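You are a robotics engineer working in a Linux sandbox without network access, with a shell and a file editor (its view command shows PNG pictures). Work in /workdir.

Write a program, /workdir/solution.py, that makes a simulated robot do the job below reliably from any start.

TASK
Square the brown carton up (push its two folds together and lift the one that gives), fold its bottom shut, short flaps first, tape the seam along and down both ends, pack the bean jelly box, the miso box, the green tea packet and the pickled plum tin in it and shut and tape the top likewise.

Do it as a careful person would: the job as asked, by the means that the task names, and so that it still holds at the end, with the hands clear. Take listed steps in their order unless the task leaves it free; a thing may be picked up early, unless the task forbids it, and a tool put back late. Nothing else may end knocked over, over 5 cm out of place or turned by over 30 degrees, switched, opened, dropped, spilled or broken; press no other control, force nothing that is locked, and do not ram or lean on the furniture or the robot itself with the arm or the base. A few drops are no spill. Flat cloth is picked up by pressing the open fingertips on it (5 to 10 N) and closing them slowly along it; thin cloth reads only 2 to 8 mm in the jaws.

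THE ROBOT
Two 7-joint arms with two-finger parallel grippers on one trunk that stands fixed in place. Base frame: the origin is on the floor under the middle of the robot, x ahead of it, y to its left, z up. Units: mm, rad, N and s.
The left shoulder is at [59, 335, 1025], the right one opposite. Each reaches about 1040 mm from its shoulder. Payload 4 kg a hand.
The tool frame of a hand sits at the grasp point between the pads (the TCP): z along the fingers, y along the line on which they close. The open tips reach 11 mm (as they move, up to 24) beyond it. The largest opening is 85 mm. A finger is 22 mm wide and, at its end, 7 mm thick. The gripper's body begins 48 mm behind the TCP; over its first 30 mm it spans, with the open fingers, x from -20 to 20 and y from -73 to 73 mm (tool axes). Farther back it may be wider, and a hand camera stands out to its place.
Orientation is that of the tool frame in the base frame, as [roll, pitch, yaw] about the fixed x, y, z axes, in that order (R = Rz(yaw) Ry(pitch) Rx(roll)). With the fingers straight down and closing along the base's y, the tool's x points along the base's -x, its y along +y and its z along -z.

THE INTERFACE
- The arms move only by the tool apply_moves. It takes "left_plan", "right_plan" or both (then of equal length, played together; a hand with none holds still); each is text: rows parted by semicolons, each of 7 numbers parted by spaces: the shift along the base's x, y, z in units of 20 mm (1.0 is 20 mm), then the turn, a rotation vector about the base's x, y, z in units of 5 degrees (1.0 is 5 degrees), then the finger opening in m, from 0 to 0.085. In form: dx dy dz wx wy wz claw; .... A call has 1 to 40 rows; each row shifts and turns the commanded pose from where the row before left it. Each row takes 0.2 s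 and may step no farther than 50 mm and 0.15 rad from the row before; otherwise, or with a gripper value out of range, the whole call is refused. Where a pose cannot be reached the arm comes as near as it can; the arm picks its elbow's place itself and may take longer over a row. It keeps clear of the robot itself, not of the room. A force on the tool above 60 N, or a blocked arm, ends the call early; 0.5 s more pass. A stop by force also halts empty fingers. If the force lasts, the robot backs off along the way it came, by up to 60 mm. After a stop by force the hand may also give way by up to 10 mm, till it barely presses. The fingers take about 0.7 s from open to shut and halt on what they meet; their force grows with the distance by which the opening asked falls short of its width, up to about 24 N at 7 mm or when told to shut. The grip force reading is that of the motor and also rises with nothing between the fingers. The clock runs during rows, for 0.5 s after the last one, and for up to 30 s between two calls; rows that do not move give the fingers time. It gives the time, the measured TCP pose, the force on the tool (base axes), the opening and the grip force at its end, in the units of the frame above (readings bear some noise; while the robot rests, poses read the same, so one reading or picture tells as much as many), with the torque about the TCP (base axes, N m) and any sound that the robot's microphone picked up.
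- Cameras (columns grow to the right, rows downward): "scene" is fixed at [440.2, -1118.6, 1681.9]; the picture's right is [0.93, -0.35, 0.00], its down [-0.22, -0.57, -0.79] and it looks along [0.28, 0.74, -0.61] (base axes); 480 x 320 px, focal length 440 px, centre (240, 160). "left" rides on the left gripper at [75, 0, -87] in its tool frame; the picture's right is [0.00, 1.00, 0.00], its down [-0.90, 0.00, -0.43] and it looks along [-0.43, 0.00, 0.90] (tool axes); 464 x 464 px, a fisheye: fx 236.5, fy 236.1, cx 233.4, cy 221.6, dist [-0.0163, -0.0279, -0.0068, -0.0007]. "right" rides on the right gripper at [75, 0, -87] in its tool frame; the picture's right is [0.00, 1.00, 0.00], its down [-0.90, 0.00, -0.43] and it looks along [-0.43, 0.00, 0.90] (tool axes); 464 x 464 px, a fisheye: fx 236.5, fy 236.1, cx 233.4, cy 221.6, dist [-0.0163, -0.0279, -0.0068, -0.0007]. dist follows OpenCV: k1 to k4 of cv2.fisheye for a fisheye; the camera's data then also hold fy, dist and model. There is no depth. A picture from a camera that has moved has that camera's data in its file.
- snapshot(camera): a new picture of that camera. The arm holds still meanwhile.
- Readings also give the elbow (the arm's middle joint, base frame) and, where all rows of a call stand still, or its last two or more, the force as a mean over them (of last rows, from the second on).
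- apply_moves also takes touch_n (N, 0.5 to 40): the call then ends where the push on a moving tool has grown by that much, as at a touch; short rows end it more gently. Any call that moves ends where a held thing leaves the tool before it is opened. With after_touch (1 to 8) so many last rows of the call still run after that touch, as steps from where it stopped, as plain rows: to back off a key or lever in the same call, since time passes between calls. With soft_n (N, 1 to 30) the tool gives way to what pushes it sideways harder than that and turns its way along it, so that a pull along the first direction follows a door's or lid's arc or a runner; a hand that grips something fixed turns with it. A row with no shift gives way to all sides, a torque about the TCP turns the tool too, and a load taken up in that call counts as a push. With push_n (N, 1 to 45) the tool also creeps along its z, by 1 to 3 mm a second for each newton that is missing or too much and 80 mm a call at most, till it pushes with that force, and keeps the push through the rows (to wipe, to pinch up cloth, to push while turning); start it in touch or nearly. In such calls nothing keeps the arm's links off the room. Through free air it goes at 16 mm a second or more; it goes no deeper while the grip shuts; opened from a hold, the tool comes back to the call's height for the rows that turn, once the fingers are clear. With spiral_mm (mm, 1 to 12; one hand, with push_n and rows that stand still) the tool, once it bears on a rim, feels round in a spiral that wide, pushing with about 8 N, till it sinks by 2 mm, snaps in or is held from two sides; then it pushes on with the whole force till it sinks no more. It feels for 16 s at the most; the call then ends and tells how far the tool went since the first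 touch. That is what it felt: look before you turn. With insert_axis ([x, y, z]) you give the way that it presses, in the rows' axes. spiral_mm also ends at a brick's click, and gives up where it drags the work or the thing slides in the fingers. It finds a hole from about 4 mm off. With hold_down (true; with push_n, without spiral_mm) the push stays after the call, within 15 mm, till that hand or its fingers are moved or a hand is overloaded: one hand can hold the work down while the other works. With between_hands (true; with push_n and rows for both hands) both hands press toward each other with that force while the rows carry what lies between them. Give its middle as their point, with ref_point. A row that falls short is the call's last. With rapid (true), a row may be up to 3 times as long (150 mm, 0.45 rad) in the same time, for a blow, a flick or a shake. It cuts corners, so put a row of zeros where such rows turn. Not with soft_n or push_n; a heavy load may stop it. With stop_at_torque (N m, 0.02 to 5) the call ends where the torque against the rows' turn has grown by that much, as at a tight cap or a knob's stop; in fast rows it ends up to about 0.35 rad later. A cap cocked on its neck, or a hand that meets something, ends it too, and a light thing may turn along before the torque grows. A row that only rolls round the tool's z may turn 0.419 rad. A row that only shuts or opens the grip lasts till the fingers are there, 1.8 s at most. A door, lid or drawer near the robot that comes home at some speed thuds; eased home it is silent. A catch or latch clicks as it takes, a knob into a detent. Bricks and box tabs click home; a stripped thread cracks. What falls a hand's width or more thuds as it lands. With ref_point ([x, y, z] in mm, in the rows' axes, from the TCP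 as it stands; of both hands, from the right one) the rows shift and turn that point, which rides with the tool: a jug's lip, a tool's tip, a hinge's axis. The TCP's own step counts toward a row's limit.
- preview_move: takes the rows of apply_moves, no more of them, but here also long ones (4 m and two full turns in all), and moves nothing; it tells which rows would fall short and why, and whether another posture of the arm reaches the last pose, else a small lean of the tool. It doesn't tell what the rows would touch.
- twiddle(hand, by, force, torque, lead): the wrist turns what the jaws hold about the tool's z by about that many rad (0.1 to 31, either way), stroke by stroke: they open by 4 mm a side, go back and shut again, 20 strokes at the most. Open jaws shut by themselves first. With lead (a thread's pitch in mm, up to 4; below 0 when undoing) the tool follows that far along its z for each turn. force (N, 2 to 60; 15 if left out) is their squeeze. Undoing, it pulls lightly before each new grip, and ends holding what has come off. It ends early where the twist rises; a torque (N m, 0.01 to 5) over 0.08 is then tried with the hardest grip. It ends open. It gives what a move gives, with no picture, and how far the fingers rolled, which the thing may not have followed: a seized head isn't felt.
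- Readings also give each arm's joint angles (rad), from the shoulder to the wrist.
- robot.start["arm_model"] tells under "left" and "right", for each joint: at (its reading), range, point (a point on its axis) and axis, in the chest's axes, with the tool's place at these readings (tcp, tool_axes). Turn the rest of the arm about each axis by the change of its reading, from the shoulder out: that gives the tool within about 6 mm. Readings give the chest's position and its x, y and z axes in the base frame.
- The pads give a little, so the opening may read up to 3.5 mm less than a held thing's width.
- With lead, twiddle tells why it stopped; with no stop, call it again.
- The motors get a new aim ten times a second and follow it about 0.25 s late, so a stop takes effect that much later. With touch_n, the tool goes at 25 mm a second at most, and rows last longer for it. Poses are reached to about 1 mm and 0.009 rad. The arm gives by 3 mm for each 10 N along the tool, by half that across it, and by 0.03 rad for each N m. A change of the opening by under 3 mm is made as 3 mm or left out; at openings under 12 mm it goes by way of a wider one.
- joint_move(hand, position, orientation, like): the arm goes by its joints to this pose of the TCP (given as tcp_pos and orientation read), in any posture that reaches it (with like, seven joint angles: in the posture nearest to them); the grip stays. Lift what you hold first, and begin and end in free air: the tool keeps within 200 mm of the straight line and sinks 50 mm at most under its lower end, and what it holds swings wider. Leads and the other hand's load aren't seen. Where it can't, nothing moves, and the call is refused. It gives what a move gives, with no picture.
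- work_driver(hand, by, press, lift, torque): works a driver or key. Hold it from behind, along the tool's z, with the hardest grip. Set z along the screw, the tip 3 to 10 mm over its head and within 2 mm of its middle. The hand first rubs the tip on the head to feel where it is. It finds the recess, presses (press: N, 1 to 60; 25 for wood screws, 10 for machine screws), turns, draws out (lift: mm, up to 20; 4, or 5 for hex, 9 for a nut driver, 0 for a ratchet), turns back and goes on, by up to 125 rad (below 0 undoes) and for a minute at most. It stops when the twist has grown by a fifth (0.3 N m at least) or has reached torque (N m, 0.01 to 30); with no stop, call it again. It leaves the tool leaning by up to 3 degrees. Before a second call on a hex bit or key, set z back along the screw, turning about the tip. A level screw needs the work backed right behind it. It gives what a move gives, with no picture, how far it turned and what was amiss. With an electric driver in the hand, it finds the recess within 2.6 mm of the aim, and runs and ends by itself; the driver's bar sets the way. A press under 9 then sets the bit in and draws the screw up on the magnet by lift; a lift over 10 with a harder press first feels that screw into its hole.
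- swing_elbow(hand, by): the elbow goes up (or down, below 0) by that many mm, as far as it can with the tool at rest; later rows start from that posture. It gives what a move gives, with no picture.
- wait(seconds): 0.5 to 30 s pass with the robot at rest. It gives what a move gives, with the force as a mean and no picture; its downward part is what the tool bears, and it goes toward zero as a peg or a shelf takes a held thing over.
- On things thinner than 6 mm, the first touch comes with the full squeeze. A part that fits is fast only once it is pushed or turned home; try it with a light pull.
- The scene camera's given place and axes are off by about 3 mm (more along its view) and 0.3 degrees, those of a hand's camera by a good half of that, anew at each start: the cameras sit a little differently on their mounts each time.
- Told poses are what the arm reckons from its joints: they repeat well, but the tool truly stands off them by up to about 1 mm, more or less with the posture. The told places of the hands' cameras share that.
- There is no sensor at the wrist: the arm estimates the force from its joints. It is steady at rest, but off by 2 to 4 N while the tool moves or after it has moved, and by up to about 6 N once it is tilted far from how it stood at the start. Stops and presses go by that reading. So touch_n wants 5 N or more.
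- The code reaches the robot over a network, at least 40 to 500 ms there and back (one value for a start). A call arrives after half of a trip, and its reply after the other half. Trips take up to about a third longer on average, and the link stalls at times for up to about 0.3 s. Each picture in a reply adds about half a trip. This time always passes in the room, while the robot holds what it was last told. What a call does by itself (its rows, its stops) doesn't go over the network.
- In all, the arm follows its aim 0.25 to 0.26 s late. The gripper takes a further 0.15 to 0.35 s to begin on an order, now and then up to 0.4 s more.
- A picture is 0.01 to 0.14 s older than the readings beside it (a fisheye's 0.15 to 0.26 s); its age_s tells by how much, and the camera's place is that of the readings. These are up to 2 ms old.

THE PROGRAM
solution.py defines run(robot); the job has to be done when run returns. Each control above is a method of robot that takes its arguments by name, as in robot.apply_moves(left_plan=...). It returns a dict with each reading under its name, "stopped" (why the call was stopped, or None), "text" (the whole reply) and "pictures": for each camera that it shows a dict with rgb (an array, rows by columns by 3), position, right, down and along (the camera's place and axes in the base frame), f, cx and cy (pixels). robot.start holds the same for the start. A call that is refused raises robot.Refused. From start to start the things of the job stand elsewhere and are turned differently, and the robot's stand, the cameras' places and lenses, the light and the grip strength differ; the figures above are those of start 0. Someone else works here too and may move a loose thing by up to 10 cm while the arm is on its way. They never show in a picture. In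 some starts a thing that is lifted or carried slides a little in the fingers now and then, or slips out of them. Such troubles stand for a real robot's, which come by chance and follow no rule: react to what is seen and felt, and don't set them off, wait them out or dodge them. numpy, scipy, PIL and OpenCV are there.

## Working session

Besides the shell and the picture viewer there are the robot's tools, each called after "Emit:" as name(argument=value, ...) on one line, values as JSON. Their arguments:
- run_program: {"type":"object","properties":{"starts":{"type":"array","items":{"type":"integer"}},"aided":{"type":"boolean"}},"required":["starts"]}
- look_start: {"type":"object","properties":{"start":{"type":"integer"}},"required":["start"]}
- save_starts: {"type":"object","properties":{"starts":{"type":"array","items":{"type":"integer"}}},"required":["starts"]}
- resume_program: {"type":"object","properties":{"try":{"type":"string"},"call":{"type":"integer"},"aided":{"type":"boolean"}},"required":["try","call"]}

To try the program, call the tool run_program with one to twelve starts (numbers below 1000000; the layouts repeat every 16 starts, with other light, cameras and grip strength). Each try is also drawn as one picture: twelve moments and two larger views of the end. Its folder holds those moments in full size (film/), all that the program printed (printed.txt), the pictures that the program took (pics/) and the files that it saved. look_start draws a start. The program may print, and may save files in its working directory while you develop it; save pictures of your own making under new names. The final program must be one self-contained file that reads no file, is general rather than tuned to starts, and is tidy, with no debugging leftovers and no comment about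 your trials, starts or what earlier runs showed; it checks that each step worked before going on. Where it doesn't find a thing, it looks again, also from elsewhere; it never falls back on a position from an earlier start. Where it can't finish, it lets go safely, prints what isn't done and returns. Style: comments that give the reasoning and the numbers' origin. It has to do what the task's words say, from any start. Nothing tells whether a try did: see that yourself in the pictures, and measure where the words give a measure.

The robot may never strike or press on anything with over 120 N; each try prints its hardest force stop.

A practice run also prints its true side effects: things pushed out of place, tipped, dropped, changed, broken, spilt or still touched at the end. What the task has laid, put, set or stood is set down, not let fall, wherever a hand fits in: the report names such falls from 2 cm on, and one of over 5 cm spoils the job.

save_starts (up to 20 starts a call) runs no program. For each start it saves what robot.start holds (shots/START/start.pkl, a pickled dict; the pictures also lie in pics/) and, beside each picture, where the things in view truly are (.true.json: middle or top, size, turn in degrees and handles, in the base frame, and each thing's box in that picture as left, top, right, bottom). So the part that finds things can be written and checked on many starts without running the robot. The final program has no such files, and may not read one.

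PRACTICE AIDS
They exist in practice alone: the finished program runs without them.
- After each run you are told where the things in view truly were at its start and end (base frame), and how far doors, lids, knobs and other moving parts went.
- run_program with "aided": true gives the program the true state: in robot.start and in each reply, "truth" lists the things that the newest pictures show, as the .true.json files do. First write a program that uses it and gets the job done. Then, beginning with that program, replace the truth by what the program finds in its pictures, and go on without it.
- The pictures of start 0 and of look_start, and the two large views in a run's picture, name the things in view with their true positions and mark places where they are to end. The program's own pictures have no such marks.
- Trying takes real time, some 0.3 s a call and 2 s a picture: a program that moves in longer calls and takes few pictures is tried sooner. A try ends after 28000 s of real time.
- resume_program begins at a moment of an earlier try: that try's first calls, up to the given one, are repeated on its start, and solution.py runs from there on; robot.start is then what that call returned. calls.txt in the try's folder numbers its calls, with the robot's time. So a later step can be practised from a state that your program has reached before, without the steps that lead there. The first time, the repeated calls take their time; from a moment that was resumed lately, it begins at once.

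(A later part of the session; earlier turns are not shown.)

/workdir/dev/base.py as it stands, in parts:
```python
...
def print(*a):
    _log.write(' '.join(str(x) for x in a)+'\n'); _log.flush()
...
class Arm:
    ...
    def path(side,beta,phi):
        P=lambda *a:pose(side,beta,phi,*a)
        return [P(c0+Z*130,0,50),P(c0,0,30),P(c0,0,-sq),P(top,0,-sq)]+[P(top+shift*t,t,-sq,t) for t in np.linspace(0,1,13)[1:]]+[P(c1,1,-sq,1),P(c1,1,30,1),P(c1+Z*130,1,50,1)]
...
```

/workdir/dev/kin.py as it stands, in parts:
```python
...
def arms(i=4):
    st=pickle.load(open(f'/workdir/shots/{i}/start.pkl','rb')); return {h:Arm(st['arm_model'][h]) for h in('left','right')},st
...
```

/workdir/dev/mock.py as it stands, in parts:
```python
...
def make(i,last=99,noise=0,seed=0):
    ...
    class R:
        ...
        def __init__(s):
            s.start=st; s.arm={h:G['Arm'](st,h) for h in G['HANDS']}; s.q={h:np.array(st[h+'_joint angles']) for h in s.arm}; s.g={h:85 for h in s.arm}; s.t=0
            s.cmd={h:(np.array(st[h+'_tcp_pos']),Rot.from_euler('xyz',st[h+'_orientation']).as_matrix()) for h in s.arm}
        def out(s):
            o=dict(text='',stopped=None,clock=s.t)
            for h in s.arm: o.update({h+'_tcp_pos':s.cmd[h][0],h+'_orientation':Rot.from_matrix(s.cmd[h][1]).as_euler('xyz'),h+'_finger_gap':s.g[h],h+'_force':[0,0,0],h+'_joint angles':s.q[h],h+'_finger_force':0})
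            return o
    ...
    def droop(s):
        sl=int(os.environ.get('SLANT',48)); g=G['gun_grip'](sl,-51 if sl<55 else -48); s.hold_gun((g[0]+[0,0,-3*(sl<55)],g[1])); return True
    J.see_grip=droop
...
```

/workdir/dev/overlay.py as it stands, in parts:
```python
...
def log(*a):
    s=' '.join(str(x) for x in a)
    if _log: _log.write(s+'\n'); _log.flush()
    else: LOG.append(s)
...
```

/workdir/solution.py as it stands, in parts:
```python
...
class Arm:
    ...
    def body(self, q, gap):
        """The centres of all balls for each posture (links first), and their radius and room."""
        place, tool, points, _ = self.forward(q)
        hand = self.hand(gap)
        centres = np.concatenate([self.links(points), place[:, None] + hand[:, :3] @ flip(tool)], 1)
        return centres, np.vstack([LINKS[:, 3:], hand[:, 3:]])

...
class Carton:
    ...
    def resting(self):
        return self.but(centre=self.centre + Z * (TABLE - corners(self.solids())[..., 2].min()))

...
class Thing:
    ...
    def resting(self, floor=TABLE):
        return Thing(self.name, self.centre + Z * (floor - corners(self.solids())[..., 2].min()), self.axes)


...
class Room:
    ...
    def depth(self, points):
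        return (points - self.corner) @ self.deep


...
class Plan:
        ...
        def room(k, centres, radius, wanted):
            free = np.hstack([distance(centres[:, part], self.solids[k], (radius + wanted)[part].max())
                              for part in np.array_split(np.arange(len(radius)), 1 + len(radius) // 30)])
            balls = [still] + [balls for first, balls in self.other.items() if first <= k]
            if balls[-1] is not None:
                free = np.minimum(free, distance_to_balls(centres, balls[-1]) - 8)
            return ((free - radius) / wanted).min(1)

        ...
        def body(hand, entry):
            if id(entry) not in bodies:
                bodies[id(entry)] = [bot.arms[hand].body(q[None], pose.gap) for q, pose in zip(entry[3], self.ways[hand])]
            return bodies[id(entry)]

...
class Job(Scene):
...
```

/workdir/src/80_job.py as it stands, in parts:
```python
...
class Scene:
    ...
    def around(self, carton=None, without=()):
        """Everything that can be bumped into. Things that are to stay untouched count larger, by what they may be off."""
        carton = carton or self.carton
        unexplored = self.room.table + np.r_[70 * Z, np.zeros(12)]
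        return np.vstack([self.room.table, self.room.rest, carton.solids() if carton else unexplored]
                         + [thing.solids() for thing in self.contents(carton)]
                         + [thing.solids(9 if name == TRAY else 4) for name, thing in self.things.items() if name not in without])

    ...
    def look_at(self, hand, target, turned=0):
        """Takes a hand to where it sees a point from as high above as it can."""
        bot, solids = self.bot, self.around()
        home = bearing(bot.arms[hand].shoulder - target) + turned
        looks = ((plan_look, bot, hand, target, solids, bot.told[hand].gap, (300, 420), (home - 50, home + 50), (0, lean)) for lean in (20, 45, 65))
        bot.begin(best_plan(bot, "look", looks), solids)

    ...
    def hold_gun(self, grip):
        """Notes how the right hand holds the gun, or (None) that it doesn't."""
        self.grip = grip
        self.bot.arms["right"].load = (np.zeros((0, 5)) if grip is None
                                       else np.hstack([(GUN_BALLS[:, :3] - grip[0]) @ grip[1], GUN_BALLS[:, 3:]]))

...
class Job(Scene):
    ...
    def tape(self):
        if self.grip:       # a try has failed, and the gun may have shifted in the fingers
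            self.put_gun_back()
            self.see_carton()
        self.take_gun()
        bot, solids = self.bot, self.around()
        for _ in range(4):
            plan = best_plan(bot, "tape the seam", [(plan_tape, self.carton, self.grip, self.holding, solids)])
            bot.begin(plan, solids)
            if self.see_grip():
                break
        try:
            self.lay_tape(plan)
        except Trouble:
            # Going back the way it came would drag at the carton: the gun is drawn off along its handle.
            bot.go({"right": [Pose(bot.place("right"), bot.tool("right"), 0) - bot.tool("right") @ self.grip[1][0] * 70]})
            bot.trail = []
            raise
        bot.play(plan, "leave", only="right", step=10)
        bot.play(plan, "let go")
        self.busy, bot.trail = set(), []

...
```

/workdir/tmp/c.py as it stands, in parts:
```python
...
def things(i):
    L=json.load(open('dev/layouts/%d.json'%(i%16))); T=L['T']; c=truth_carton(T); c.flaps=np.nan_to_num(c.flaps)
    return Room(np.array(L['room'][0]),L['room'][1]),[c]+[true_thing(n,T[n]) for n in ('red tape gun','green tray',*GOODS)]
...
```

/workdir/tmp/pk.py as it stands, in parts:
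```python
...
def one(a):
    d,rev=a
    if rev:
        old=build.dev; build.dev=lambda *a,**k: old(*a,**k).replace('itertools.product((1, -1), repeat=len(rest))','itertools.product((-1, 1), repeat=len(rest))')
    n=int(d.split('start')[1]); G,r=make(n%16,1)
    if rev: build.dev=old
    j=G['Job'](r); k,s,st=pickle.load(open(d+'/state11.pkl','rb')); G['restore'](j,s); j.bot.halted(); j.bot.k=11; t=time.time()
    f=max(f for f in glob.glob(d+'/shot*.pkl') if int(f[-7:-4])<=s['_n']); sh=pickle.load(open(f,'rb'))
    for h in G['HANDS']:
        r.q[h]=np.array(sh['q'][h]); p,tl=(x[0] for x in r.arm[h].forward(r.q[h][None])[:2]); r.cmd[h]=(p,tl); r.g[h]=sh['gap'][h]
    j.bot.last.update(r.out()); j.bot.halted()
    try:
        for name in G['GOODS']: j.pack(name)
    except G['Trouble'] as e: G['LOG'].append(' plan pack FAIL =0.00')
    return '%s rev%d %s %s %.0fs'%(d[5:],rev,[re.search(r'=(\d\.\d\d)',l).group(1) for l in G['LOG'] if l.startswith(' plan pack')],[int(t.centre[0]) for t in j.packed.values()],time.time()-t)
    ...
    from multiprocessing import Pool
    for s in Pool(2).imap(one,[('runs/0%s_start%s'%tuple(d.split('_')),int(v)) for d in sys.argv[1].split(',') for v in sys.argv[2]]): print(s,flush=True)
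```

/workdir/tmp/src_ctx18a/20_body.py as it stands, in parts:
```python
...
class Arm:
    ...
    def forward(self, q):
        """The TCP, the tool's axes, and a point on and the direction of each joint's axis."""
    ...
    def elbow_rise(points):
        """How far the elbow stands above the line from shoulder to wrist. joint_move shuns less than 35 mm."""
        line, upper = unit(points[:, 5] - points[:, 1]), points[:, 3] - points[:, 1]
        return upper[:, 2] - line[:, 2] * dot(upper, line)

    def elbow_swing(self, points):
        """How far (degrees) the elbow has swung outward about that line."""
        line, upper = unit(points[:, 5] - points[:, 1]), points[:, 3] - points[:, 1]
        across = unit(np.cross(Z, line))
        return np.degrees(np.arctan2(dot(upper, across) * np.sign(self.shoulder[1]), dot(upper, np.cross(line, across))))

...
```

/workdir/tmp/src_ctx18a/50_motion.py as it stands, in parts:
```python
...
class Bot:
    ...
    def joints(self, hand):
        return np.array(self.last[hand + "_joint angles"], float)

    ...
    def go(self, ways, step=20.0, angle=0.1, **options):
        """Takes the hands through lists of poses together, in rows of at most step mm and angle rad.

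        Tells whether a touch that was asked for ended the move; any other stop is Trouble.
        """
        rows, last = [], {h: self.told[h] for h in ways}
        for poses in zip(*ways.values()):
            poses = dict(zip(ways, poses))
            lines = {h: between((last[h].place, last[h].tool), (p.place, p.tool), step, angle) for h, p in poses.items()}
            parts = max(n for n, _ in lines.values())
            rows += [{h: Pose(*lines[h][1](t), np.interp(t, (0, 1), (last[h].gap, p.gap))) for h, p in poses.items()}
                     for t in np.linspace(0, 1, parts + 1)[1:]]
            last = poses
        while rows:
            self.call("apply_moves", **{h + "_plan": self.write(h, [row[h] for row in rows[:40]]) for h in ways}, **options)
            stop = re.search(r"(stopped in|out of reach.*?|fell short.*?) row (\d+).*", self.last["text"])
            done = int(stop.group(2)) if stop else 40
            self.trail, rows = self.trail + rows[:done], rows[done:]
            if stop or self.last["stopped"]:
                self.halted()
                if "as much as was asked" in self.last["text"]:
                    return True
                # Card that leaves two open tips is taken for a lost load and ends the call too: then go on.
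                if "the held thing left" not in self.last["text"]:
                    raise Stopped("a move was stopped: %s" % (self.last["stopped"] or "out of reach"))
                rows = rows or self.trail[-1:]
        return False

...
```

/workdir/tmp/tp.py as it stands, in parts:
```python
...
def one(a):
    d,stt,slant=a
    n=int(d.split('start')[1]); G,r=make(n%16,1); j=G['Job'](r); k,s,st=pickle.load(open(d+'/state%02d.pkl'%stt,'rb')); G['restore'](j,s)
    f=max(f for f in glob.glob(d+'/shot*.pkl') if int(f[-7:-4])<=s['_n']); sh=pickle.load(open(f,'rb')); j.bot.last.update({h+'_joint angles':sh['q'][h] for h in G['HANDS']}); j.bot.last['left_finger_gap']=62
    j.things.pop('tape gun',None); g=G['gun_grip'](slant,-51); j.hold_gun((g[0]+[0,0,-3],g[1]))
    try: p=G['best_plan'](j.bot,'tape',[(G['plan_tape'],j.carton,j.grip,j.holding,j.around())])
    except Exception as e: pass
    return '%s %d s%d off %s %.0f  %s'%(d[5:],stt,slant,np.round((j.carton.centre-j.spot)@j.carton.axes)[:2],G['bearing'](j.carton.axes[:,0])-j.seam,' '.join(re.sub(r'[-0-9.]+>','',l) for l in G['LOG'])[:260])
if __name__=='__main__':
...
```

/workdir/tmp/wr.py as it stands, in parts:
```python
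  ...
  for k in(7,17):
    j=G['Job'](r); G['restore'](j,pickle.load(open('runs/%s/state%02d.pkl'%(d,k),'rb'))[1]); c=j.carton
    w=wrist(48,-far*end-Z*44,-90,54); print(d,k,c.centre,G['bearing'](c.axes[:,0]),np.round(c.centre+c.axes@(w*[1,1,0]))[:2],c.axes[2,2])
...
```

```bash
cd /workdir && grep -n "^def distance(" -A22 src/10_geometry.py; sed -n 111,118p src/30_things.py; grep -n "def body" -A14 src/20_body.py; cat > tmp/stop7.py <<'E'
class Done(BaseException): pass
def _lt(self,plan): log('AT START POSE'); raise Done
Job.lay_tape=_lt
_rec=Job.recover
def _r(self): raise Done
Job.recover=_r
_run7=run
def run(robot):
    try: _run7(robot)
    except Done: pass
E
python3 dev/build.py --last 7 --extra tmp/stop7.py; tail -22 solution.py | cut -c1-200
```

```text
131:def distance(points, solids, matters=np.inf):
132-    """How far each point is from the nearest block (below 0 inside one); beyond matters, at least that far."""
133-    flat = points.reshape(-1, 3).astype(np.float32).T
134-    axes = flip(solids[:, 3:12].reshape(-1, 3, 3)).astype(np.float32)
135-    middle, half = apply(axes, solids[:, :3]).astype(np.float32), solids[:, 12:].astype(np.float32)
136-    low, high = flat.min(1), flat.max(1)
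137-    least = (np.abs(axes @ (high + low) / 2 - middle) - np.abs(axes) @ (high - low) / 2 - half).max(1)
138-    close = least <= max(matters, least.min())
139-    over = [np.abs(axes[close, i] @ flat - middle[close, i, None]) - half[close, i, None] for i in range(3)]
140-    outside = np.sqrt(sum(np.maximum(o, 0) ** 2 for o in over))
141-    inside = np.minimum(np.maximum(np.maximum(over[0], over[1]), over[2]), 0)
142-    return (outside + inside).min(0).reshape(points.shape[:-1])
143-
144-
145-def distance_to_balls(points, balls):
146-    """How far each point is from the nearest ball (rows of x, y, z, radius)."""
147-    return (cdist(balls[:, :3], points.reshape(-1, 3)) - balls[:, 3:4]).min(0).reshape(points.shape[:-1])
GUN_BALLS = np.array(
    [(x, HANDLE_Y, 0, 17, 15) for x in (-138, -108, -78)]
    + [(*(ROLL + heading(a) * (ROLL_RADIUS - 14))[:2], z, 14, 6) for a in range(0, 360, 40) for z in (-15, 15)]
    + [(*ROLLER[:2], z, 0, 4) for z in (-22, 0, 22)]
    + [(x, y, z, r, 2) for x, y, r in ((128, -27, 0), (105, -30, 8)) for z in (-22, 22)], float)

# For each thing: the blocks that it fills, and, with their colours, those by which it is known in pictures.
SHAPES = {name: (block(size), [(block(size), colour)]) for name, size, colour in (
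129:    def body(self, q, gap):
130-        """The centres of all balls for each posture (links first), and their radius and room."""
131-        place, tool, points, _ = self.forward(q)
132-        hand = self.hand(gap)
133-        centres = np.concatenate([self.links(points), place[:, None] + hand[:, :3] @ flip(tool)], 1)
134-        return centres, np.vstack([LINKS[:, 3:], hand[:, 3:]])
135-
136-    def balls(self, q, gap):
137-        """One posture, as rows of x, y, z, radius."""
138-        centres, sizes = self.body(q[None], gap)
139-        return np.hstack([centres[0], sizes[:, :1]])
140-
141-
142-def aim(azimuth, lean, roll=0):
143-    """Tool axes for a hand that leans from upright toward an azimuth.
def run(robot):
    try: _run(robot)
    except Exception:
        if not MOCK: log('CRASH',traceback.format_exc()[-500:])
        return
    job=JOB[0]; b=job.bot; save(job,min(LAST,98)+1); log('== END call %d t=%.0f'%(b.n,b.last['clock']),{w:b.heard.count(w) for w in('rip','snap')})

_route=find_route
def find_route(arm,start,goal,*a):
    r=_route(arm,start,goal,*a)
    if r is None: log('   no route',np.round(start,2).tolist(),np.round(goal,2).tolist())
    return r
class Done(BaseException): pass
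def _lt(self,plan): log('AT START POSE'); raise Done
Job.lay_tape=_lt
_rec=Job.recover
def _r(self): raise Done
Job.recover=_r
_run7=run
def run(robot):
    try: _run7(robot)
    except Done: pass
```

```bash
cd /workdir && cat > tmp/rt.py <<'E'
import sys,pickle,glob; sys.path.insert(0,'/workdir/dev'); import os; os.environ['STAND']='1'
from mock import *
def one(i):
    G,r=make(i,8); t=time.time(); J=G['Job']; out=[]; cases=[]
    J.stand=lambda s,e:None
    def sq(s): s.carton=G['Carton'](s.spot,G['turn'](G['Z'],s.seam),90).resting()
    J.square=sq; fr=G['find_route']; depth=[0]
    def route(arm,a,b,*k):
        depth[0]+=1; t0=time.time(); R=fr(arm,a,b,*k); depth[0]-=1
        if len(arm.load) and not depth[0]:
            cases.append((a,b,k,arm.load))
            if R is None: out.append('   none'); return R
            q=np.vstack([np.linspace(u,v,20) for u,v in zip(R,R[1:])]); c=arm.body(q,22)[0][:,-len(arm.load):][:,3:21].mean(1); d=G['JOB'][0].room.depth(c); rad=G['norm'](G['level'](c-arm.shoulder))
            out.append('   legs %d rad %.1f flip %d depth %d/%d..%d/%d z %d/..%d/%d radial %d/..%d/%d %.1fs'%(len(R)-1,np.abs(np.diff(R,axis=0)).max(1).sum(),a[5]*b[5]<0,d[0],d.min(),d.max(),d[-1],c[0,2],c[:,2].max(),c[-1,2],rad[0],rad.max(),rad[-1],time.time()-t0))
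        return R
    G['find_route']=route
    G['run'](r); L=G['LOG']
    return '%s %.0fs %s\n'%(i,time.time()-t,L[-1][:80])+'\n'.join(out)
if __name__=='__main__':
    from multiprocessing import Pool
    for s in Pool(int(os.environ.get('P',2))).imap(one,eval(sys.argv[1])): print(s,flush=True)
E
cp solution.py tmp/sol_dev7.py; (P=1 nice -n 19 python3 tmp/rt.py "[10,0,3,11,13,8,5,15]" > tmp/rt0.txt 2>&1 &) ; sleep 1; echo started
```

```text
started
```

Emit:
run_program(starts=[1010,1008], aided=true)

```text
start 1010: the program ran to its end; ended at 438 s after 148 calls; force stops 0; side effects: carton back bottom is still touched; carton front bottom is still touched; tape gun is still touched; picture: runs/082_start1010/film.png
truly, at the start (base frame, mm): bean jelly box middle [627.0, 266.0, 758.0], turned 3.0 degrees; brown carton inside top [614.0, -125.0, 818.0], turned -104.0 degrees; miso box middle [591.0, 186.0, 764.0], turned 3.0 degrees; green tea packet middle [595.0, 104.0, 762.0], turned 3.0 degrees; pickled plum tin middle [689.0, 147.0, 765.0], turned 3.0 degrees; brown carton back bottom flap middle [535.0, -260.0, 751.0], turned to 0.0 degrees (shut 90.0, open 0.0); brown carton right bottom flap middle [531.0, -295.0, 744.0], turned to -0.0 degrees (shut 90.0, open 0.0); brown carton back wall middle [622.0, -281.0, 751.0], turned to 178.0 degrees (shut 90.0, open 0.0); brown carton front bottom flap middle [571.0, -114.0, 742.0], turned to 0.0 degrees (shut 90.0, open 0.0); green tray middle [631.0, 184.0, 747.0], turned 3.0 degrees; brown carton left bottom flap middle [583.0, -81.0, 748.0], turned to 0.0 degrees (shut 90.0, open 0.0); brown carton right wall middle [613.0, -315.0, 744.0], turned to 2.0 degrees (shut 90.0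, open 0.0); brown carton left wall middle [666.0, -101.0, 748.0], turned to 2.0 degrees (shut 90.0, open 0.0); brown carton back top flap middle [708.0, -302.0, 751.0], turned to 0.0 degrees (shut 90.0, open 0.0); brown carton right top flap middle [696.0, -335.0, 744.0], turned to -0.0 degrees (shut 90.0, open 0.0); brown carton front top flap middle [744.0, -157.0, 742.0], turned to 0.0 degrees (shut 90.0, open 0.0)
truly, at the end (base frame, mm): brown carton middle [548.0, -164.0, 866.0], turned -41.0 degrees; bean jelly box middle [627.0, 266.0, 758.0], turned 3.0 degrees; brown carton inside top [599.0, -106.0, 911.0], turned -41.0 degrees; miso box middle [591.0, 186.0, 764.0], turned 3.0 degrees; pickled plum tin middle [689.0, 147.0, 765.0], turned 3.0 degrees; brown carton left bottom flap middle [544.0, -60.0, 913.0], turned to 90.0 degrees (shut 90.0, open 0.0); brown carton front bottom flap middle [573.0, -135.0, 917.0], turned to 90.3 degrees (shut 90.0, open 0.0); brown carton back bottom flap middle [628.0, -80.0, 917.0], turned to 90.3 degrees (shut 90.0, open 0.0); red tape gun middle [749.0, -232.0, 1063.0], turned -38.0 degrees; brown carton left wall middle [516.0, -34.0, 866.0], turned to 88.1 degrees (shut 90.0, open 0.0); brown carton back wall middle [653.0, -51.0, 866.0], turned to 91.9 degrees (shut 90.0, open 0.0); brown carton right bottom flap middle [657.0, -155.0, 913.0], turned to 90.0 degrees (shut 90.0, open 0.0); brown carton left top flap middle [516.0, -34.0, 781.0], turned to -0.0 degrees (shut 90.0, open 0.0); brown carton right wall middle [685.0, -181.0, 866.0], turned to 88.1 degrees (shut 90.0, open 0.0); brown carton front top flap middle [549.0, -163.0, 778.0], turned to 1.8 degrees (shut 90.0, open 0.0); brown carton back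 top flap middle [653.0, -51.0, 778.0], turned to -0.1 degrees (shut 90.0, open 0.0)
truly, parts that move: brown carton back bottom flap turns from 90 (shut) to 0 (open) degrees: 0 at the start, 0 to 90.5 on the way, 90.3 at the end; brown carton right bottom flap turns from 90 (shut) to 0 (open) degrees: -0 at the start, -0 to 113.7 on the way, 90 at the end; brown carton back wall turns from 90 (shut) to 0 (open) degrees: 178 at the start, 45 to 178 on the way, 91.9 at the end; brown carton front bottom flap turns from 90 (shut) to 0 (open) degrees: 0 at the start, -0.1 to 90.3 on the way, 90.3 at the end; brown carton left bottom flap turns from 90 (shut) to 0 (open) degrees: 0 at the start, 0 to 113.3 on the way, 90 at the end; brown carton right wall turns from 90 (shut) to 0 (open) degrees: 2 at the start, 2 to 135 on the way, 88.1 at the end; brown carton left wall turns from 90 (shut) to 0 (open) degrees: 2 at the start, 2 to 135 on the way, 88.1 at the end; brown carton back top flap turns from 90 (shut) to 0 (open) degrees: 0 at the start, -0.2 to 2.3 on the way, -0.1 at the end

start 1008: the program ran to its end; ended at 430 s after 153 calls; force stops 0; side effects: carton back bottom is still touched; carton front bottom is still touched; tape gun is still touched; picture: runs/082_start1008/film.png
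truly, at the start (base frame, mm): bean jelly box middle [735.0, 153.0, 758.0], turned -95.0 degrees; brown carton inside top [680.0, -75.0, 818.0], turned -108.0 degrees; miso box middle [661.0, 199.0, 764.0], turned -95.0 degrees; green tea packet middle [580.0, 206.0, 762.0], turned -95.0 degrees; pickled plum tin middle [609.0, 107.0, 765.0], turned -95.0 degrees; brown carton back bottom flap middle [592.0, -204.0, 751.0], turned to 0.0 degrees (shut 90.0, open 0.0); brown carton right bottom flap middle [585.0, -238.0, 744.0], turned to -0.0 degrees (shut 90.0, open 0.0); brown carton back wall middle [677.0, -231.0, 751.0], turned to 178.0 degrees (shut 90.0, open 0.0); brown carton front bottom flap middle [638.0, -61.0, 742.0], turned to 0.0 degrees (shut 90.0, open 0.0); green tray middle [654.0, 160.0, 747.0], turned -95.0 degrees; brown carton left bottom flap middle [652.0, -29.0, 748.0], turned to 0.0 degrees (shut 90.0, open 0.0); brown carton left wall middle [733.0, -55.0, 748.0], turned to 2.0 degrees (shut 90.0, open 0.0); brown carton back top flap middle [761.0, -258.0, 751.0], turned to 0.0 degrees (shut 90.0, open 0.0); brown carton front top flap middle [807.0, -116.0, 742.0], turned to 0.0 degrees (shut 90.0, open 0.0); brown carton left top flap middle [814.0, -81.0, 748.0], turned to 0.0 degrees (shut 90.0, open 0.0); red tape gun middle [709.0, -487.0, 769.0], turned 15.0 degrees
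truly, at the end (base frame, mm): brown carton middle [559.0, -194.0, 866.0], turned -37.0 degrees; bean jelly box middle [735.0, 153.0, 758.0], turned -95.0 degrees; brown carton inside top [605.0, -133.0, 911.0], turned -37.0 degrees; miso box middle [661.0, 199.0, 764.0], turned -95.0 degrees; pickled plum tin middle [609.0, 107.0, 765.0], turned -95.0 degrees; brown carton left bottom flap middle [546.0, -90.0, 913.0], turned to 90.0 degrees (shut 90.0, open 0.0); brown carton front bottom flap middle [582.0, -164.0, 917.0], turned to 90.3 degrees (shut 90.0, open 0.0); brown carton back bottom flap middle [630.0, -103.0, 917.0], turned to 90.3 degrees (shut 90.0, open 0.0); red tape gun middle [711.0, -483.0, 919.0], turned 15.0 degrees; brown carton left wall middle [516.0, -66.0, 866.0], turned to 89.1 degrees (shut 90.0, open 0.0); brown carton back wall middle [652.0, -72.0, 866.0], turned to 90.9 degrees (shut 90.0, open 0.0); brown carton right bottom flap middle [665.0, -177.0, 913.0], turned to 90.0 degrees (shut 90.0, open 0.0); brown carton left top flap middle [516.0, -66.0, 781.0], turned to -0.0 degrees (shut 90.0, open 0.0); brown carton front top flap middle [561.0, -191.0, 778.0], turned to 5.2 degrees (shut 90.0, open 0.0); brown carton right wall middle [696.0, -200.0, 866.0], turned to 89.1 degrees (shut 90.0, open 0.0); brown carton back top flap middle [654.0, -71.0, 778.0], turned to -2.4 degrees (shut 90.0, open 0.0)
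truly, parts that move: brown carton back bottom flap turns from 90 (shut) to 0 (open) degrees: 0 at the start, -0.1 to 90.3 on the way, 90.3 at the end; brown carton right bottom flap turns from 90 (shut) to 0 (open) degrees: -0 at the start, -0.1 to 115.1 on the way, 90 at the end; brown carton back wall turns from 90 (shut) to 0 (open) degrees: 178 at the start, 45 to 178 on the way, 90.9 at the end; brown carton front bottom flap turns from 90 (shut) to 0 (open) degrees: 0 at the start, -0.4 to 90.3 on the way, 90.3 at the end; brown carton left bottom flap turns from 90 (shut) to 0 (open) degrees: 0 at the start, 0 to 117.6 on the way, 90 at the end; brown carton left wall turns from 90 (shut) to 0 (open) degrees: 2 at the start, 2 to 135 on the way, 89.1 at the end; brown carton back top flap turns from 90 (shut) to 0 (open) degrees: 0 at the start, -2.7 to 2.3 on the way, -2.4 at the end; brown carton front top flap turns from 90 (shut) to 0 (open) degrees: 0 at the start, -0.6 to 5.6 on the way, 5.2 at the end
```

```bash
cd /workdir; cat tmp/rt0.txt; for s in 1010 1008; do echo "--- $s"; awk -v a=5 -v b=7 '/^==/{k=$2} k>=a&&k<=b' runs/082_start$s/log.txt | grep -vE "^ +[0-9]+ +[0-9]+ " | cut -c1-260 | tail -22; done
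```

```text
10 34s == END call 112 t=280 {'rip': 41, 'snap': 1}
   legs 3 rad 3.8 flip 1 depth 181/162..300/162 z 876/..1363/1032 radial 873/..992/854 0.1s
   legs 4 rad 3.6 flip 1 depth 39/39..280/189 z 1059/..1369/926 radial 743/..965/880 0.1s
0 9s == END call 103 t=260 {'rip': 41, 'snap': 1}
   legs 5 rad 4.6 flip 1 depth 253/52..408/277 z 903/..1609/1023 radial 697/..841/712 0.3s
   legs 2 rad 5.1 flip 0 depth -17/-17..252/252 z 1059/..1557/904 radial 537/..696/696 0.3s
3 31s == END call 100 t=245 {'rip': 41, 'snap': 1}
   legs 2 rad 1.5 flip 0 depth 245/245..341/293 z 881/..1031/1031 radial 624/..663/580 0.1s
   legs 2 rad 2.1 flip 0 depth -44/-44..248/243 z 1059/..1072/923 radial 223/..622/622 0.0s
11 65s == END call 109 t=267 {'rip': 41, 'snap': 1}
   legs 3 rad 3.4 flip 1 depth 166/147..225/147 z 876/..1542/1035 radial 922/..953/888 0.4s
   legs 3 rad 3.4 flip 1 depth 52/52..235/173 z 1059/..1428/926 radial 806/..963/929 0.0s
13 33s == END call 107 t=262 {'rip': 41, 'snap': 1}
   legs 3 rad 3.7 flip 1 depth 187/156..290/156 z 876/..1355/1032 radial 901/..989/854 0.1s
   legs 4 rad 3.4 flip 1 depth 45/45..284/194 z 1059/..1367/927 radial 754/..972/908 0.1s
8 19s == END call 97 t=237 {'rip': 41, 'snap': 1}
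   legs 3 rad 2.1 flip 0 depth 255/120..344/293 z 903/..1026/1026 radial 547/..572/550 0.1s
   legs 2 rad 1.6 flip 0 depth -35/-35..253/253 z 1059/..1059/904 radial 183/..550/546 0.1s
5 16s == END call 100 t=247 {'rip': 41, 'snap': 1}
   legs 5 rad 4.8 flip 1 depth 283/57..411/281 z 904/..1593/1022 radial 716/..843/707 0.3s
   legs 2 rad 2.3 flip 0 depth -19/-19..294/280 z 1059/..1071/893 radial 524/..718/713 0.1s
15 19s == END call 103 t=261 {'rip': 41, 'snap': 1}
   legs 5 rad 5.7 flip 1 depth 263/157..399/272 z 896/..1455/1023 radial 705/..856/704 0.2s
   legs 2 rad 3.0 flip 0 depth -12/-12..291/262 z 1059/..1142/917 radial 527/..722/704 0.1s
--- 1010
== 5 fold the bottom's short flaps and a long one  call 70  t=223
 plan fold a short flap =1.00 1.00 0s ['r az-117 ln29']
   see_carton carton call 76 moved 1mm 1deg err [-3  0  0] 0deg skew 87.0/89.9 0.51/148/66.8
   see_flaps carton call 83 moved 2mm 0deg err [-2 -2  0] 0deg skew 89.1/90.7 0.51/148/66.8
 plan fold a short flap =1.00 1.00 0s ['r az-150 ln14']
   see_flaps carton call 97 moved 9mm 0deg err [-2  3  0] 0deg skew 89.1/90.3 0.53/132/56.1
 plan fold a long flap =0.97 0.97 2s ['r az-131 ln12', 'l az103 ln49']
== 6 fold its last flap  call 115  t=349
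 plan fold a long flap =1.00 1.00 1s ['r az-118 ln34']
   see_carton carton call 128 moved 6mm 2deg err [-5 -2  0] 2deg skew 92.6/92.0 0.47/73/33.0
== 7 tape the bottom  call 128  t=374
 plan take the tape gun =1.00 1.00 1s ['r az-179 ln30']
   see_thing tape gun call 134 moved 2mm 0deg err [-2  5  0] 0deg tilt 0 0.75/64/12.3
   see_thing tape gun call 136 moved 1mm 0deg err [-2  4  0] 0deg tilt 0 0.83/75/11.3
   grip call 140 place [-51.8 -18.   -1.4] slant 47 stayed False centre err [-2.  3. -1.]
 plan tape the seam =0.79 0.69>0.79>0.73>0.73>0.73 10s ['r az-155 ln55', 'l az87 ln52']
   grip call 147 place [-54.3 -18.    0.2] slant 47 stayed True centre err [ 1. -1. -1.]
AT START POSE
--- 1008
   see_carton carton call 80 moved 2mm 0deg err [-1 -1  0] 0deg skew 87.7/89.7 0.52/147/63.6
   see_flaps carton call 87 moved 2mm 1deg err [ 1 -2  0] 0deg skew 89.9/90.5 0.52/147/63.6
 plan fold a short flap =1.00 1.00 1s ['r az99 ln21']
   !!see_flaps carton call 99 moved 2mm 3deg err [-1  1  0] 0deg skew 89.9/92.6 flaps [[0, 0, 0, 0], [0, 71, 0, 40]]/[[2, 0, 1, 0], [0, 68, 0, 69]] 0.58/156/62.3
 plan fold a short flap =1.00 1.00 1s ['r az-166 ln5']
   !!see_carton carton call 103 moved 3mm 0deg err [-2  3  0] 0deg skew 91.8/92.6 flaps [[0, 0, 0, 0], [0, 71, 0, 40]]/[[2, 0, 1, 0], [0, 68, 0, 69]] 0.54/139/69.5
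   !!see_flaps carton call 110 moved 1mm 0deg err [-2  1  0] 0deg skew 89.9/92.5 flaps [[0, 0, 0, 0], [0, 71, 0, 50]]/[[1, 0, 1, 0], [0, 68, 0, 70]] 0.54/139/69.5
 plan fold a long flap =0.97 0.97 2s ['r az-129 ln11', 'l az96 ln52']
   !!see_carton carton call 120 moved 4mm 1deg err [-1 -3  0] 1deg skew 93.7/92.5 flaps [[0, 0, 0, 0], [0, 71, 0, 50]]/[[1, 0, 1, 0], [0, 68, 0, 70]] 0.57/132/42.6
   see_carton carton call 124 moved 14mm 2deg err [ 0 -4  0] 0deg skew 93.2/92.5 0.64/96/37.1
== 6 fold its last flap  call 129  t=379
 plan fold a long flap =1.00 1.00 1s ['r az-102 ln30']
   see_carton carton call 134 moved 6mm 0deg err [-3 -4  0] 0deg skew 92.3/92.5 0.64/129/33.6
   see_carton carton call 142 moved 6mm 0deg err [-2 -4  0] 0deg skew 90.7/90.9 flaps [[0, 0, 0, 0], [90, 90, 90, 90]]/[[6, 0, -3, 0], [90, 90, 90, 90]] 0.68/128/26.8
== 7 tape the bottom  call 142  t=402
 plan take the tape gun =1.00 1.00 1s ['r az-164 ln30']
   see_thing tape gun call 147 moved 6mm 1deg err [0 4 0] -0deg tilt 0 0.75/66/12.2
   grip call 153 place [-49.6 -18.   -6.8] slant 48 stayed False centre err [-2. -0.  5.]
 PLAN FAIL tape the seam ['-0.27>-0.27>-0.27>-0.27']
      why: -0.27 r ease leave68[ 0.5 -0.  -0.6  2.1 -1.9 -0.5 -0.8] ; -0.20 apart along44 [ -7 -55 -63]-[82 -1 84]
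FAILED 7 tape the bottom call 153 NoWay('no way to tape the seam') 
PRINT As I went to tape the bottom: no way to tape the seam.
```

```bash
cd /workdir && cat > tmp/tp2.py <<'E'
import sys,pickle,glob; sys.path.insert(0,'/workdir/dev')
from mock import *
def load(d,stt,slant):
    n=int(d.split('start')[1]); G,r=make(n%16,1); j=G['Job'](r); k,s,st=pickle.load(open(d+'/state%02d.pkl'%stt,'rb')); G['restore'](j,s)
    fs=sorted(glob.glob(d+'/shot*.pkl')); 
    f=[f for f in fs if int(f[-7:-4])>s['_n']]
    for f in f:
        sh=pickle.load(open(f,'rb'))
        if sh['gap']['right']<30: break
    j.bot.last.update({h+'_joint angles':sh['q'][h] for h in G['HANDS']}); j.bot.last['left_finger_gap']=62; j.bot.last['right_finger_gap']=22
    j.things.pop('tape gun',None); g=G['gun_grip'](slant,-50); j.hold_gun((g[0]+[0,0,-5],g[1])); return G,j,sh
def one(a):
    d,stt,slant,seed=a; G,j,sh=load(d,stt,slant); j.bot.random=np.random.default_rng(seed); q=''
    try:
        p=G['best_plan'](j.bot,'tape',[(G['plan_tape'],j.carton,j.grip,j.holding,j.around())]); J=p.joints['right']
        q='\n      now %s start %s end %s draws %s'%(np.round(sh['q']['right'],1),np.round(J[0],1),np.round(J[-1],1),np.round([x[p.best['right']] for x in p.draws[:3]],2).tolist())
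    except Exception as e: pass
    return '%s %d s%d off %s %.0f  %s'%(d[5:],stt,slant,np.round((j.carton.centre-j.spot)@j.carton.axes)[:2],G['bearing'](j.carton.axes[:,0])-j.seam,' '.join(re.sub(r'>[-0-9.>]+>','>',l) for l in G['LOG'])[:260])+q
if __name__=='__main__':
    from multiprocessing import Pool
    ds=sys.argv[1].split(',')
    for s in Pool(2).imap(one,[('runs/0%s_start%s'%tuple(d.split('_')[:2]),int((d.split('_')+[7])[2]),sl,sd) for d in ds for sl in map(int,sys.argv[2].split(',')) for sd in range(int(sys.argv[3]))]): print(s,flush=True)
E
time python3 tmp/tp2.py 82_1008 48 4; python3 tmp/tp2.py 82_1010,80_821 48 2; sed -n 20,96p src/20_body.py
```

```text
082_start1008 7 s48 off [  5. -18.] 6   PLAN FAIL tape ['-0.29>-0.29']       why: -0.29 r ease leave68[ 0.5 -0.  -0.5  2.1 -2.  -0.5 -0.8] ; 0.03 apart along44 [ -7 -55 -63]-[81 -1 86]
082_start1008 7 s48 off [  5. -18.] 6   PLAN FAIL tape ['-0.29>-0.29']       why: -0.29 r ease leave69[ 0.6 -0.  -0.5  2.1 -2.  -0.5 -0.8] ; 0.15 apart along42 [ -7 -55 -63]-[63 12 70]
082_start1008 7 s48 off [  5. -18.] 6   PLAN FAIL tape ['-0.29>-0.29']       why: -0.29 r ease leave68[ 0.5 -0.  -0.5  2.1 -2.  -0.5 -0.8] ; 0.01 apart along44 [ -7 -55 -63]-[81 -1 86]
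082_start1008 7 s48 off [  5. -18.] 6   PLAN FAIL tape ['-0.29>-0.29']       why: -0.29 r ease leave69[ 0.5 -0.  -0.5  2.1 -2.  -0.5 -0.8] ; 0.11 apart along42 [ -7 -55 -63]-[63 12 70]
082_start1010 7 s48 off [-18.  -1.] 3   plan tape =0.80 0.75>0.80 16s ['r az-158 ln58', 'l az89 ln47']
      now [ 0.   0.6  0.6  1.7  2.1 -0.7 -1.9] start [-0.6  1.  -1.5  1.1 -2.5 -1.   0.5] end [ 0.2  0.1 -1.1  2.  -1.8 -0.8 -1. ] draws [0.52, 0.78, 0.35]
082_start1010 7 s48 off [-18.  -1.] 3   plan tape =0.83 0.75>0.83 6s ['r az-155 ln56', 'l az92 ln45']
      now [ 0.   0.6  0.6  1.7  2.1 -0.7 -1.9] start [-0.7  1.  -1.5  1.2 -2.4 -1.   0.4] end [ 0.1  0.2 -1.2  2.  -1.8 -0.8 -1. ] draws [0.6, 0.54, 1.0]
080_start821 7 s48 off [ -5. -15.] 3   plan tape =0.88 0.73>0.88 5s ['r az-165 ln62', 'l az94 ln56']
      now [-0.8  0.8 -1.   1.6 -2.  -0.7  2.3] start [-0.7  1.  -1.5  1.2 -2.4 -1.   0.4] end [ 0.1  0.2 -1.2  2.  -1.8 -0.8 -1. ] draws [0.59, 0.99, 0.77]
080_start821 7 s48 off [ -5. -15.] 3   plan tape =0.88 0.70>0.88 4s ['r az-164 ln61', 'l az94 ln56']
      now [-0.8  0.8 -1.   1.6 -2.  -0.7  2.3] start [-0.7  1.  -1.5  1.2 -2.4 -1.   0.4] end [ 0.1  0.2 -1.2  2.  -1.8 -0.8 -1. ] draws [0.6, 0.96, 0.59]
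HAND_BODY = np.array(
    [(0, y, -64, 19, 10) for y in (-18, 0, 18)]
    + [(0, 0, -102, 34, 14), (0, 0, -130, 38, 16), (0, 0, -165, 44, 20), (56, 0, -112, 17, 14)]
    + [(x, y, z, 9, 10) for x, z in ((70, -90), (87, -91), (87, -107)) for y in (-12, 12)]
    + [(-42, y, z, 10.5, 10) for y in (-15, 15) for z in (-93, -110)]
    + [(x, y, -152, 24, 14) for x, y in ((58, -34), (58, 0), (58, 34), (28, -28), (28, 28))]
    + [(0, 0, z, 47, 25) for z in (-205, -250)], float)


def hand_balls(gap):
    """The hand at an opening. The tips' balls are mere points, as tips are meant to touch."""
    end, pad = tip_reach(gap), gap / 2 + TIP_THICK / 2
    crank = np.interp(gap, [0, 40, 60, 85], [39, 18, 8, -7])    # the linkage's first link, 32 mm long
    knuckle, knuckle_z = 30.6 + 31.7 * cosd(crank), -83.5 + 31.7 * sind(crank)
    joint, joint_z = gap / 2 + 25, end - 51
    finger = [(7.3, pad, end - 3.7, 0, 3.6), (7.3, pad, end - 15, 2, 3.6), (7.3, pad + 1, end - 28, 4, 3.6),
              (6, pad + 7, end - 40, 8, 5), (7, joint, joint_z, 7, 7),
              (7, (joint + knuckle) / 2, (joint_z + knuckle_z) / 2, 7, 8), (7, knuckle, knuckle_z, 7, 8)]
    both = [(sx * x, sy * y, z, r, room) for x, y, z, r, room in finger for sx in (-1, 1) for sy in (-1, 1)]
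    return np.vstack([both, HAND_BODY])


# The links: (from joint, to joint, share of the way, radius, room). The elbow wants the most
# room, since the robot picks its place itself and may differ a little from the plan.
LINKS = np.array([(1, 3, 0.4, 52, 25), (1, 3, 0.6, 48, 30), (1, 3, 0.8, 52, 40), (1, 3, 1.0, 64, 45),
                  (3, 5, 0.3, 50, 40), (3, 5, 0.55, 48, 35), (3, 5, 0.8, 48, 30), (3, 5, 1.0, 55, 30)])


class Arm:
    """One arm's kinematics, for many postures at once."""

    def __init__(self, start, hand):
        model = start["arm_model"][hand]
        chest = np.array(start["chest position"], float)
        axes = Rotation.from_matrix(np.array(start["chest axes"], float).T).as_matrix()
        self.at = np.array(model["at"])
        self.low, self.high = np.array(model["range"]).T
        self.points = np.array(model["point"]) @ axes.T + chest
        self.axes = unit(np.array(model["axis"]) @ axes.T)
        self.tcp = axes @ np.array(model["tcp"]) + chest
        self.tool = axes @ Rotation.from_matrix(np.array(model["tool_axes"]).T).as_matrix()
        self.shoulder = self.points[1]
        self.load = np.zeros((0, 5))    # what the hand holds, as balls in the tool frame

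    def forward(self, q):
        """The TCP, the tool's axes, and a point on and the direction of each joint's axis."""
        spins = turn(self.axes, np.degrees(q - self.at))
        spin, shift = np.tile(np.eye(3), (len(q), 1, 1)), np.zeros((len(q), 3))
        points, axes = np.empty((2, len(q), 7, 3))
        for i in range(7):
            points[:, i], axes[:, i] = spin @ self.points[i] + shift, spin @ self.axes[i]
            spin = spin @ spins[:, i]
            shift = points[:, i] - spin @ self.points[i]
        return spin @ self.tcp + shift, spin @ self.tool, points, axes

    def track(self, q, place, tool, rounds, damping=1e-4):
        """Goes to a pose with the least joint motion, as the robot does in its rows.

        Gives the postures, what is left of the error (mm; a rad counts as 300), and the joints' places.
        """
        for left in range(rounds, -1, -1):
            now, axes, points, joint_axes = self.forward(q)
            spin = tool @ flip(axes)
            skew = (spin - flip(spin))[:, [2, 0, 1], [1, 2, 0]] / 2
            angle = np.arctan2(norm(skew), (np.trace(spin, axis1=1, axis2=2) - 1) / 2)
            error = np.hstack([(place - now) / 1000, 0.3 * skew * col(angle / (norm(skew) + 1e-9))])
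            if not left:
                return q, norm(error) * 1000, points
            jac = np.concatenate([np.cross(joint_axes, now[:, None] - points) / 1000, joint_axes * 0.3], 2)
            step = apply(jac, np.linalg.solve(flip(jac) @ jac + damping * np.eye(6), col(error))[..., 0])
            q = q + step * np.minimum(1, 0.6 / (np.abs(step).max(1, keepdims=True) + 1e-9))

    def stretch(self, place, tool):
        """How well a pose lies within reach: 1 is comfortable, 0 is at the limit."""
        span = norm(place - WRIST * tool[..., 2] - self.shoulder)
        return np.minimum((REACH[1] - span) / 30, (span - REACH[0]) / 40)

real	0m18.927s
user	0m33.324s
sys	0m0.447s
```

```bash
cd /workdir && cat > tmp/tp3.py <<'E'
import sys; sys.path.insert(0,'/workdir/tmp')
from tp2 import *
np.set_printoptions(precision=2,suppress=True,linewidth=200)
G,j,sh=load('runs/082_start1008',7,48); j.bot.passable=-9
p=G['best_plan'](j.bot,'tape',[(G['plan_tape'],j.carton,j.grip,j.holding,j.around())]); J=p.joints['right']; arm=j.bot.arms['right']
pts=arm.forward(J)[2]
for k in [0,20,30,40,45,50,55,60,62,63,64,65,66,67,68,69]:
    if k<len(J): print(k,p.stages[k],J[k],(pts[k,5]-arm.shoulder).astype(int),(pts[k,3]-arm.shoulder).astype(int),arm.elbow_rise(pts[k:k+1]).astype(int),arm.elbow_swing(pts[k:k+1]).astype(int))
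E
python3 tmp/tp3.py; for s in 821 823 817 818 831; do awk -v a=7 -v b=7 '/^==/{k=$2} k>=a&&k<=b' runs/080_start$s/log.txt | grep -A1 "joints of" | head -4 | cut -c1-200; done; grep -h "out of reach\|fell short" runs/07[2-9]*/log.txt runs/080*/log.txt | cut -c1-250 | head; sed -n '371,402p' runs/081_start1022/calls.txt | tr '\n' ';' | sed 's/apply_moves/a/g'
```

```text
0 start [-0.6  1.  -1.4  1.  -2.6 -1.1  0.6] [564 -96 293] [ 278 -210  230] [55] [68]
20 None [-0.8  0.7 -1.4  1.6 -2.5 -0.6  0.4] [409  17 301] [ 170 -183  335] [139] [47]
30 None [-0.7  0.2 -1.2  2.  -2.4 -0.2  0.1] [295 101 269] [ 68 -65 409] [213] [16]
40 along [ 0.5  0.1 -0.4  2.3 -1.2 -0.5 -1.3] [165 197 205] [ 25  13 419] [241] [1]
45 along [ 0.8  0.2 -0.5  2.3 -1.3 -1.  -1.3] [ 90 251 160] [ 67  62 411] [265] [7]
50 round [ 0.9  0.3 -0.5  2.3 -1.3 -1.1 -1.4] [ 59 274 138] [ 84 102 400] [275] [10]
55 down [ 0.9  0.4 -0.5  2.3 -1.3 -1.2 -1.5] [ 59 274 123] [ 95 118 393] [280] [12]
60 None [ 0.8  0.3 -0.5  2.3 -1.2 -1.1 -1.5] [ 79 259 130] [ 95  97 399] [277] [11]
62 cut [ 0.6  0.2 -0.5  2.3 -1.2 -0.7 -1.5] [122 228 178] [ 54  34 416] [256] [5]
63 cut again [ 0.5  0.1 -0.5  2.3 -1.3 -0.4 -1.4] [156 203 203] [ 29  13 419] [242] [2]
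64 None [ 0.5  0.1 -0.5  2.3 -1.3 -0.6 -1.4] [134 219 190] [ 42  23 418] [249] [4]
65 leave [ 0.6  0.2 -0.6  2.3 -1.3 -0.7 -1.5] [113 235 176] [ 58  38 415] [257] [6]
66 None [ 0.6  0.1 -0.5  2.2 -1.5 -0.6 -1.3] [114 234 208] [ 29  17 419] [241] [3]
67 None [ 0.6  0.  -0.5  2.2 -1.7 -0.5 -1.1] [115 233 239] [  5   1 420] [225] [0]
68 leave [ 0.5 -0.  -0.5  2.1 -2.  -0.5 -0.8] [116 232 271] [-14 -10 420] [209] [-2]
69 let go [ 0.5 -0.  -0.5  2.1 -2.  -0.5 -0.8] [116 232 271] [-14 -10 420] [209] [-2]
  166   424           R e[ 16 -10  10] F[ 0 -2  3] g22  right hand out of reach approached as far as the arm can: row 3 (row 3: the arm would meet the robot's body; short by 6.0 mm and 0
FAILED 7 tape the bottom call 167 Stopped('a move was stopped: out of reach') 
PRINT As I went to tape the bottom: a move was stopped: out of reach.
  202   573           R e[ 19  27 -22] F[-3  0 -6] g22  right hand out of reach approached as far as the arm can: row 17 (row 17: the arm would meet the robot's body; short by 12.0 mm an
371 1047.1 s joint_move;372 1050.2 s joint_move;373 1053.2 s joint_move;374 1053.5 s snapshot;375 1057.9 s a;376 1059.9 s a;377 1060.9 s a;378 1062.0 s a;379 1063.2 s a;380 1064.4 s a;381 1065.6 s a;382 1068.8 s a;383 1069.9 s a;384 1071.0 s a;385 1072.3 s a;386 1073.7 s a;387 1075.1 s a;388 1076.5 s a;389 1077.9 s a;390 1079.2 s a;391 1081.8 s a;392 1083.8 s a;393 1086.2 s a;394 1088.6 s a;395 1091.0 s a;396 1093.4 s a;397 1096.3 s a;398 1097.9 s a;399 1098.1 s snapshot;400 1102.9 s joint_move;401 1106.4 s joint_move;402 1109.7 s joint_move;
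```

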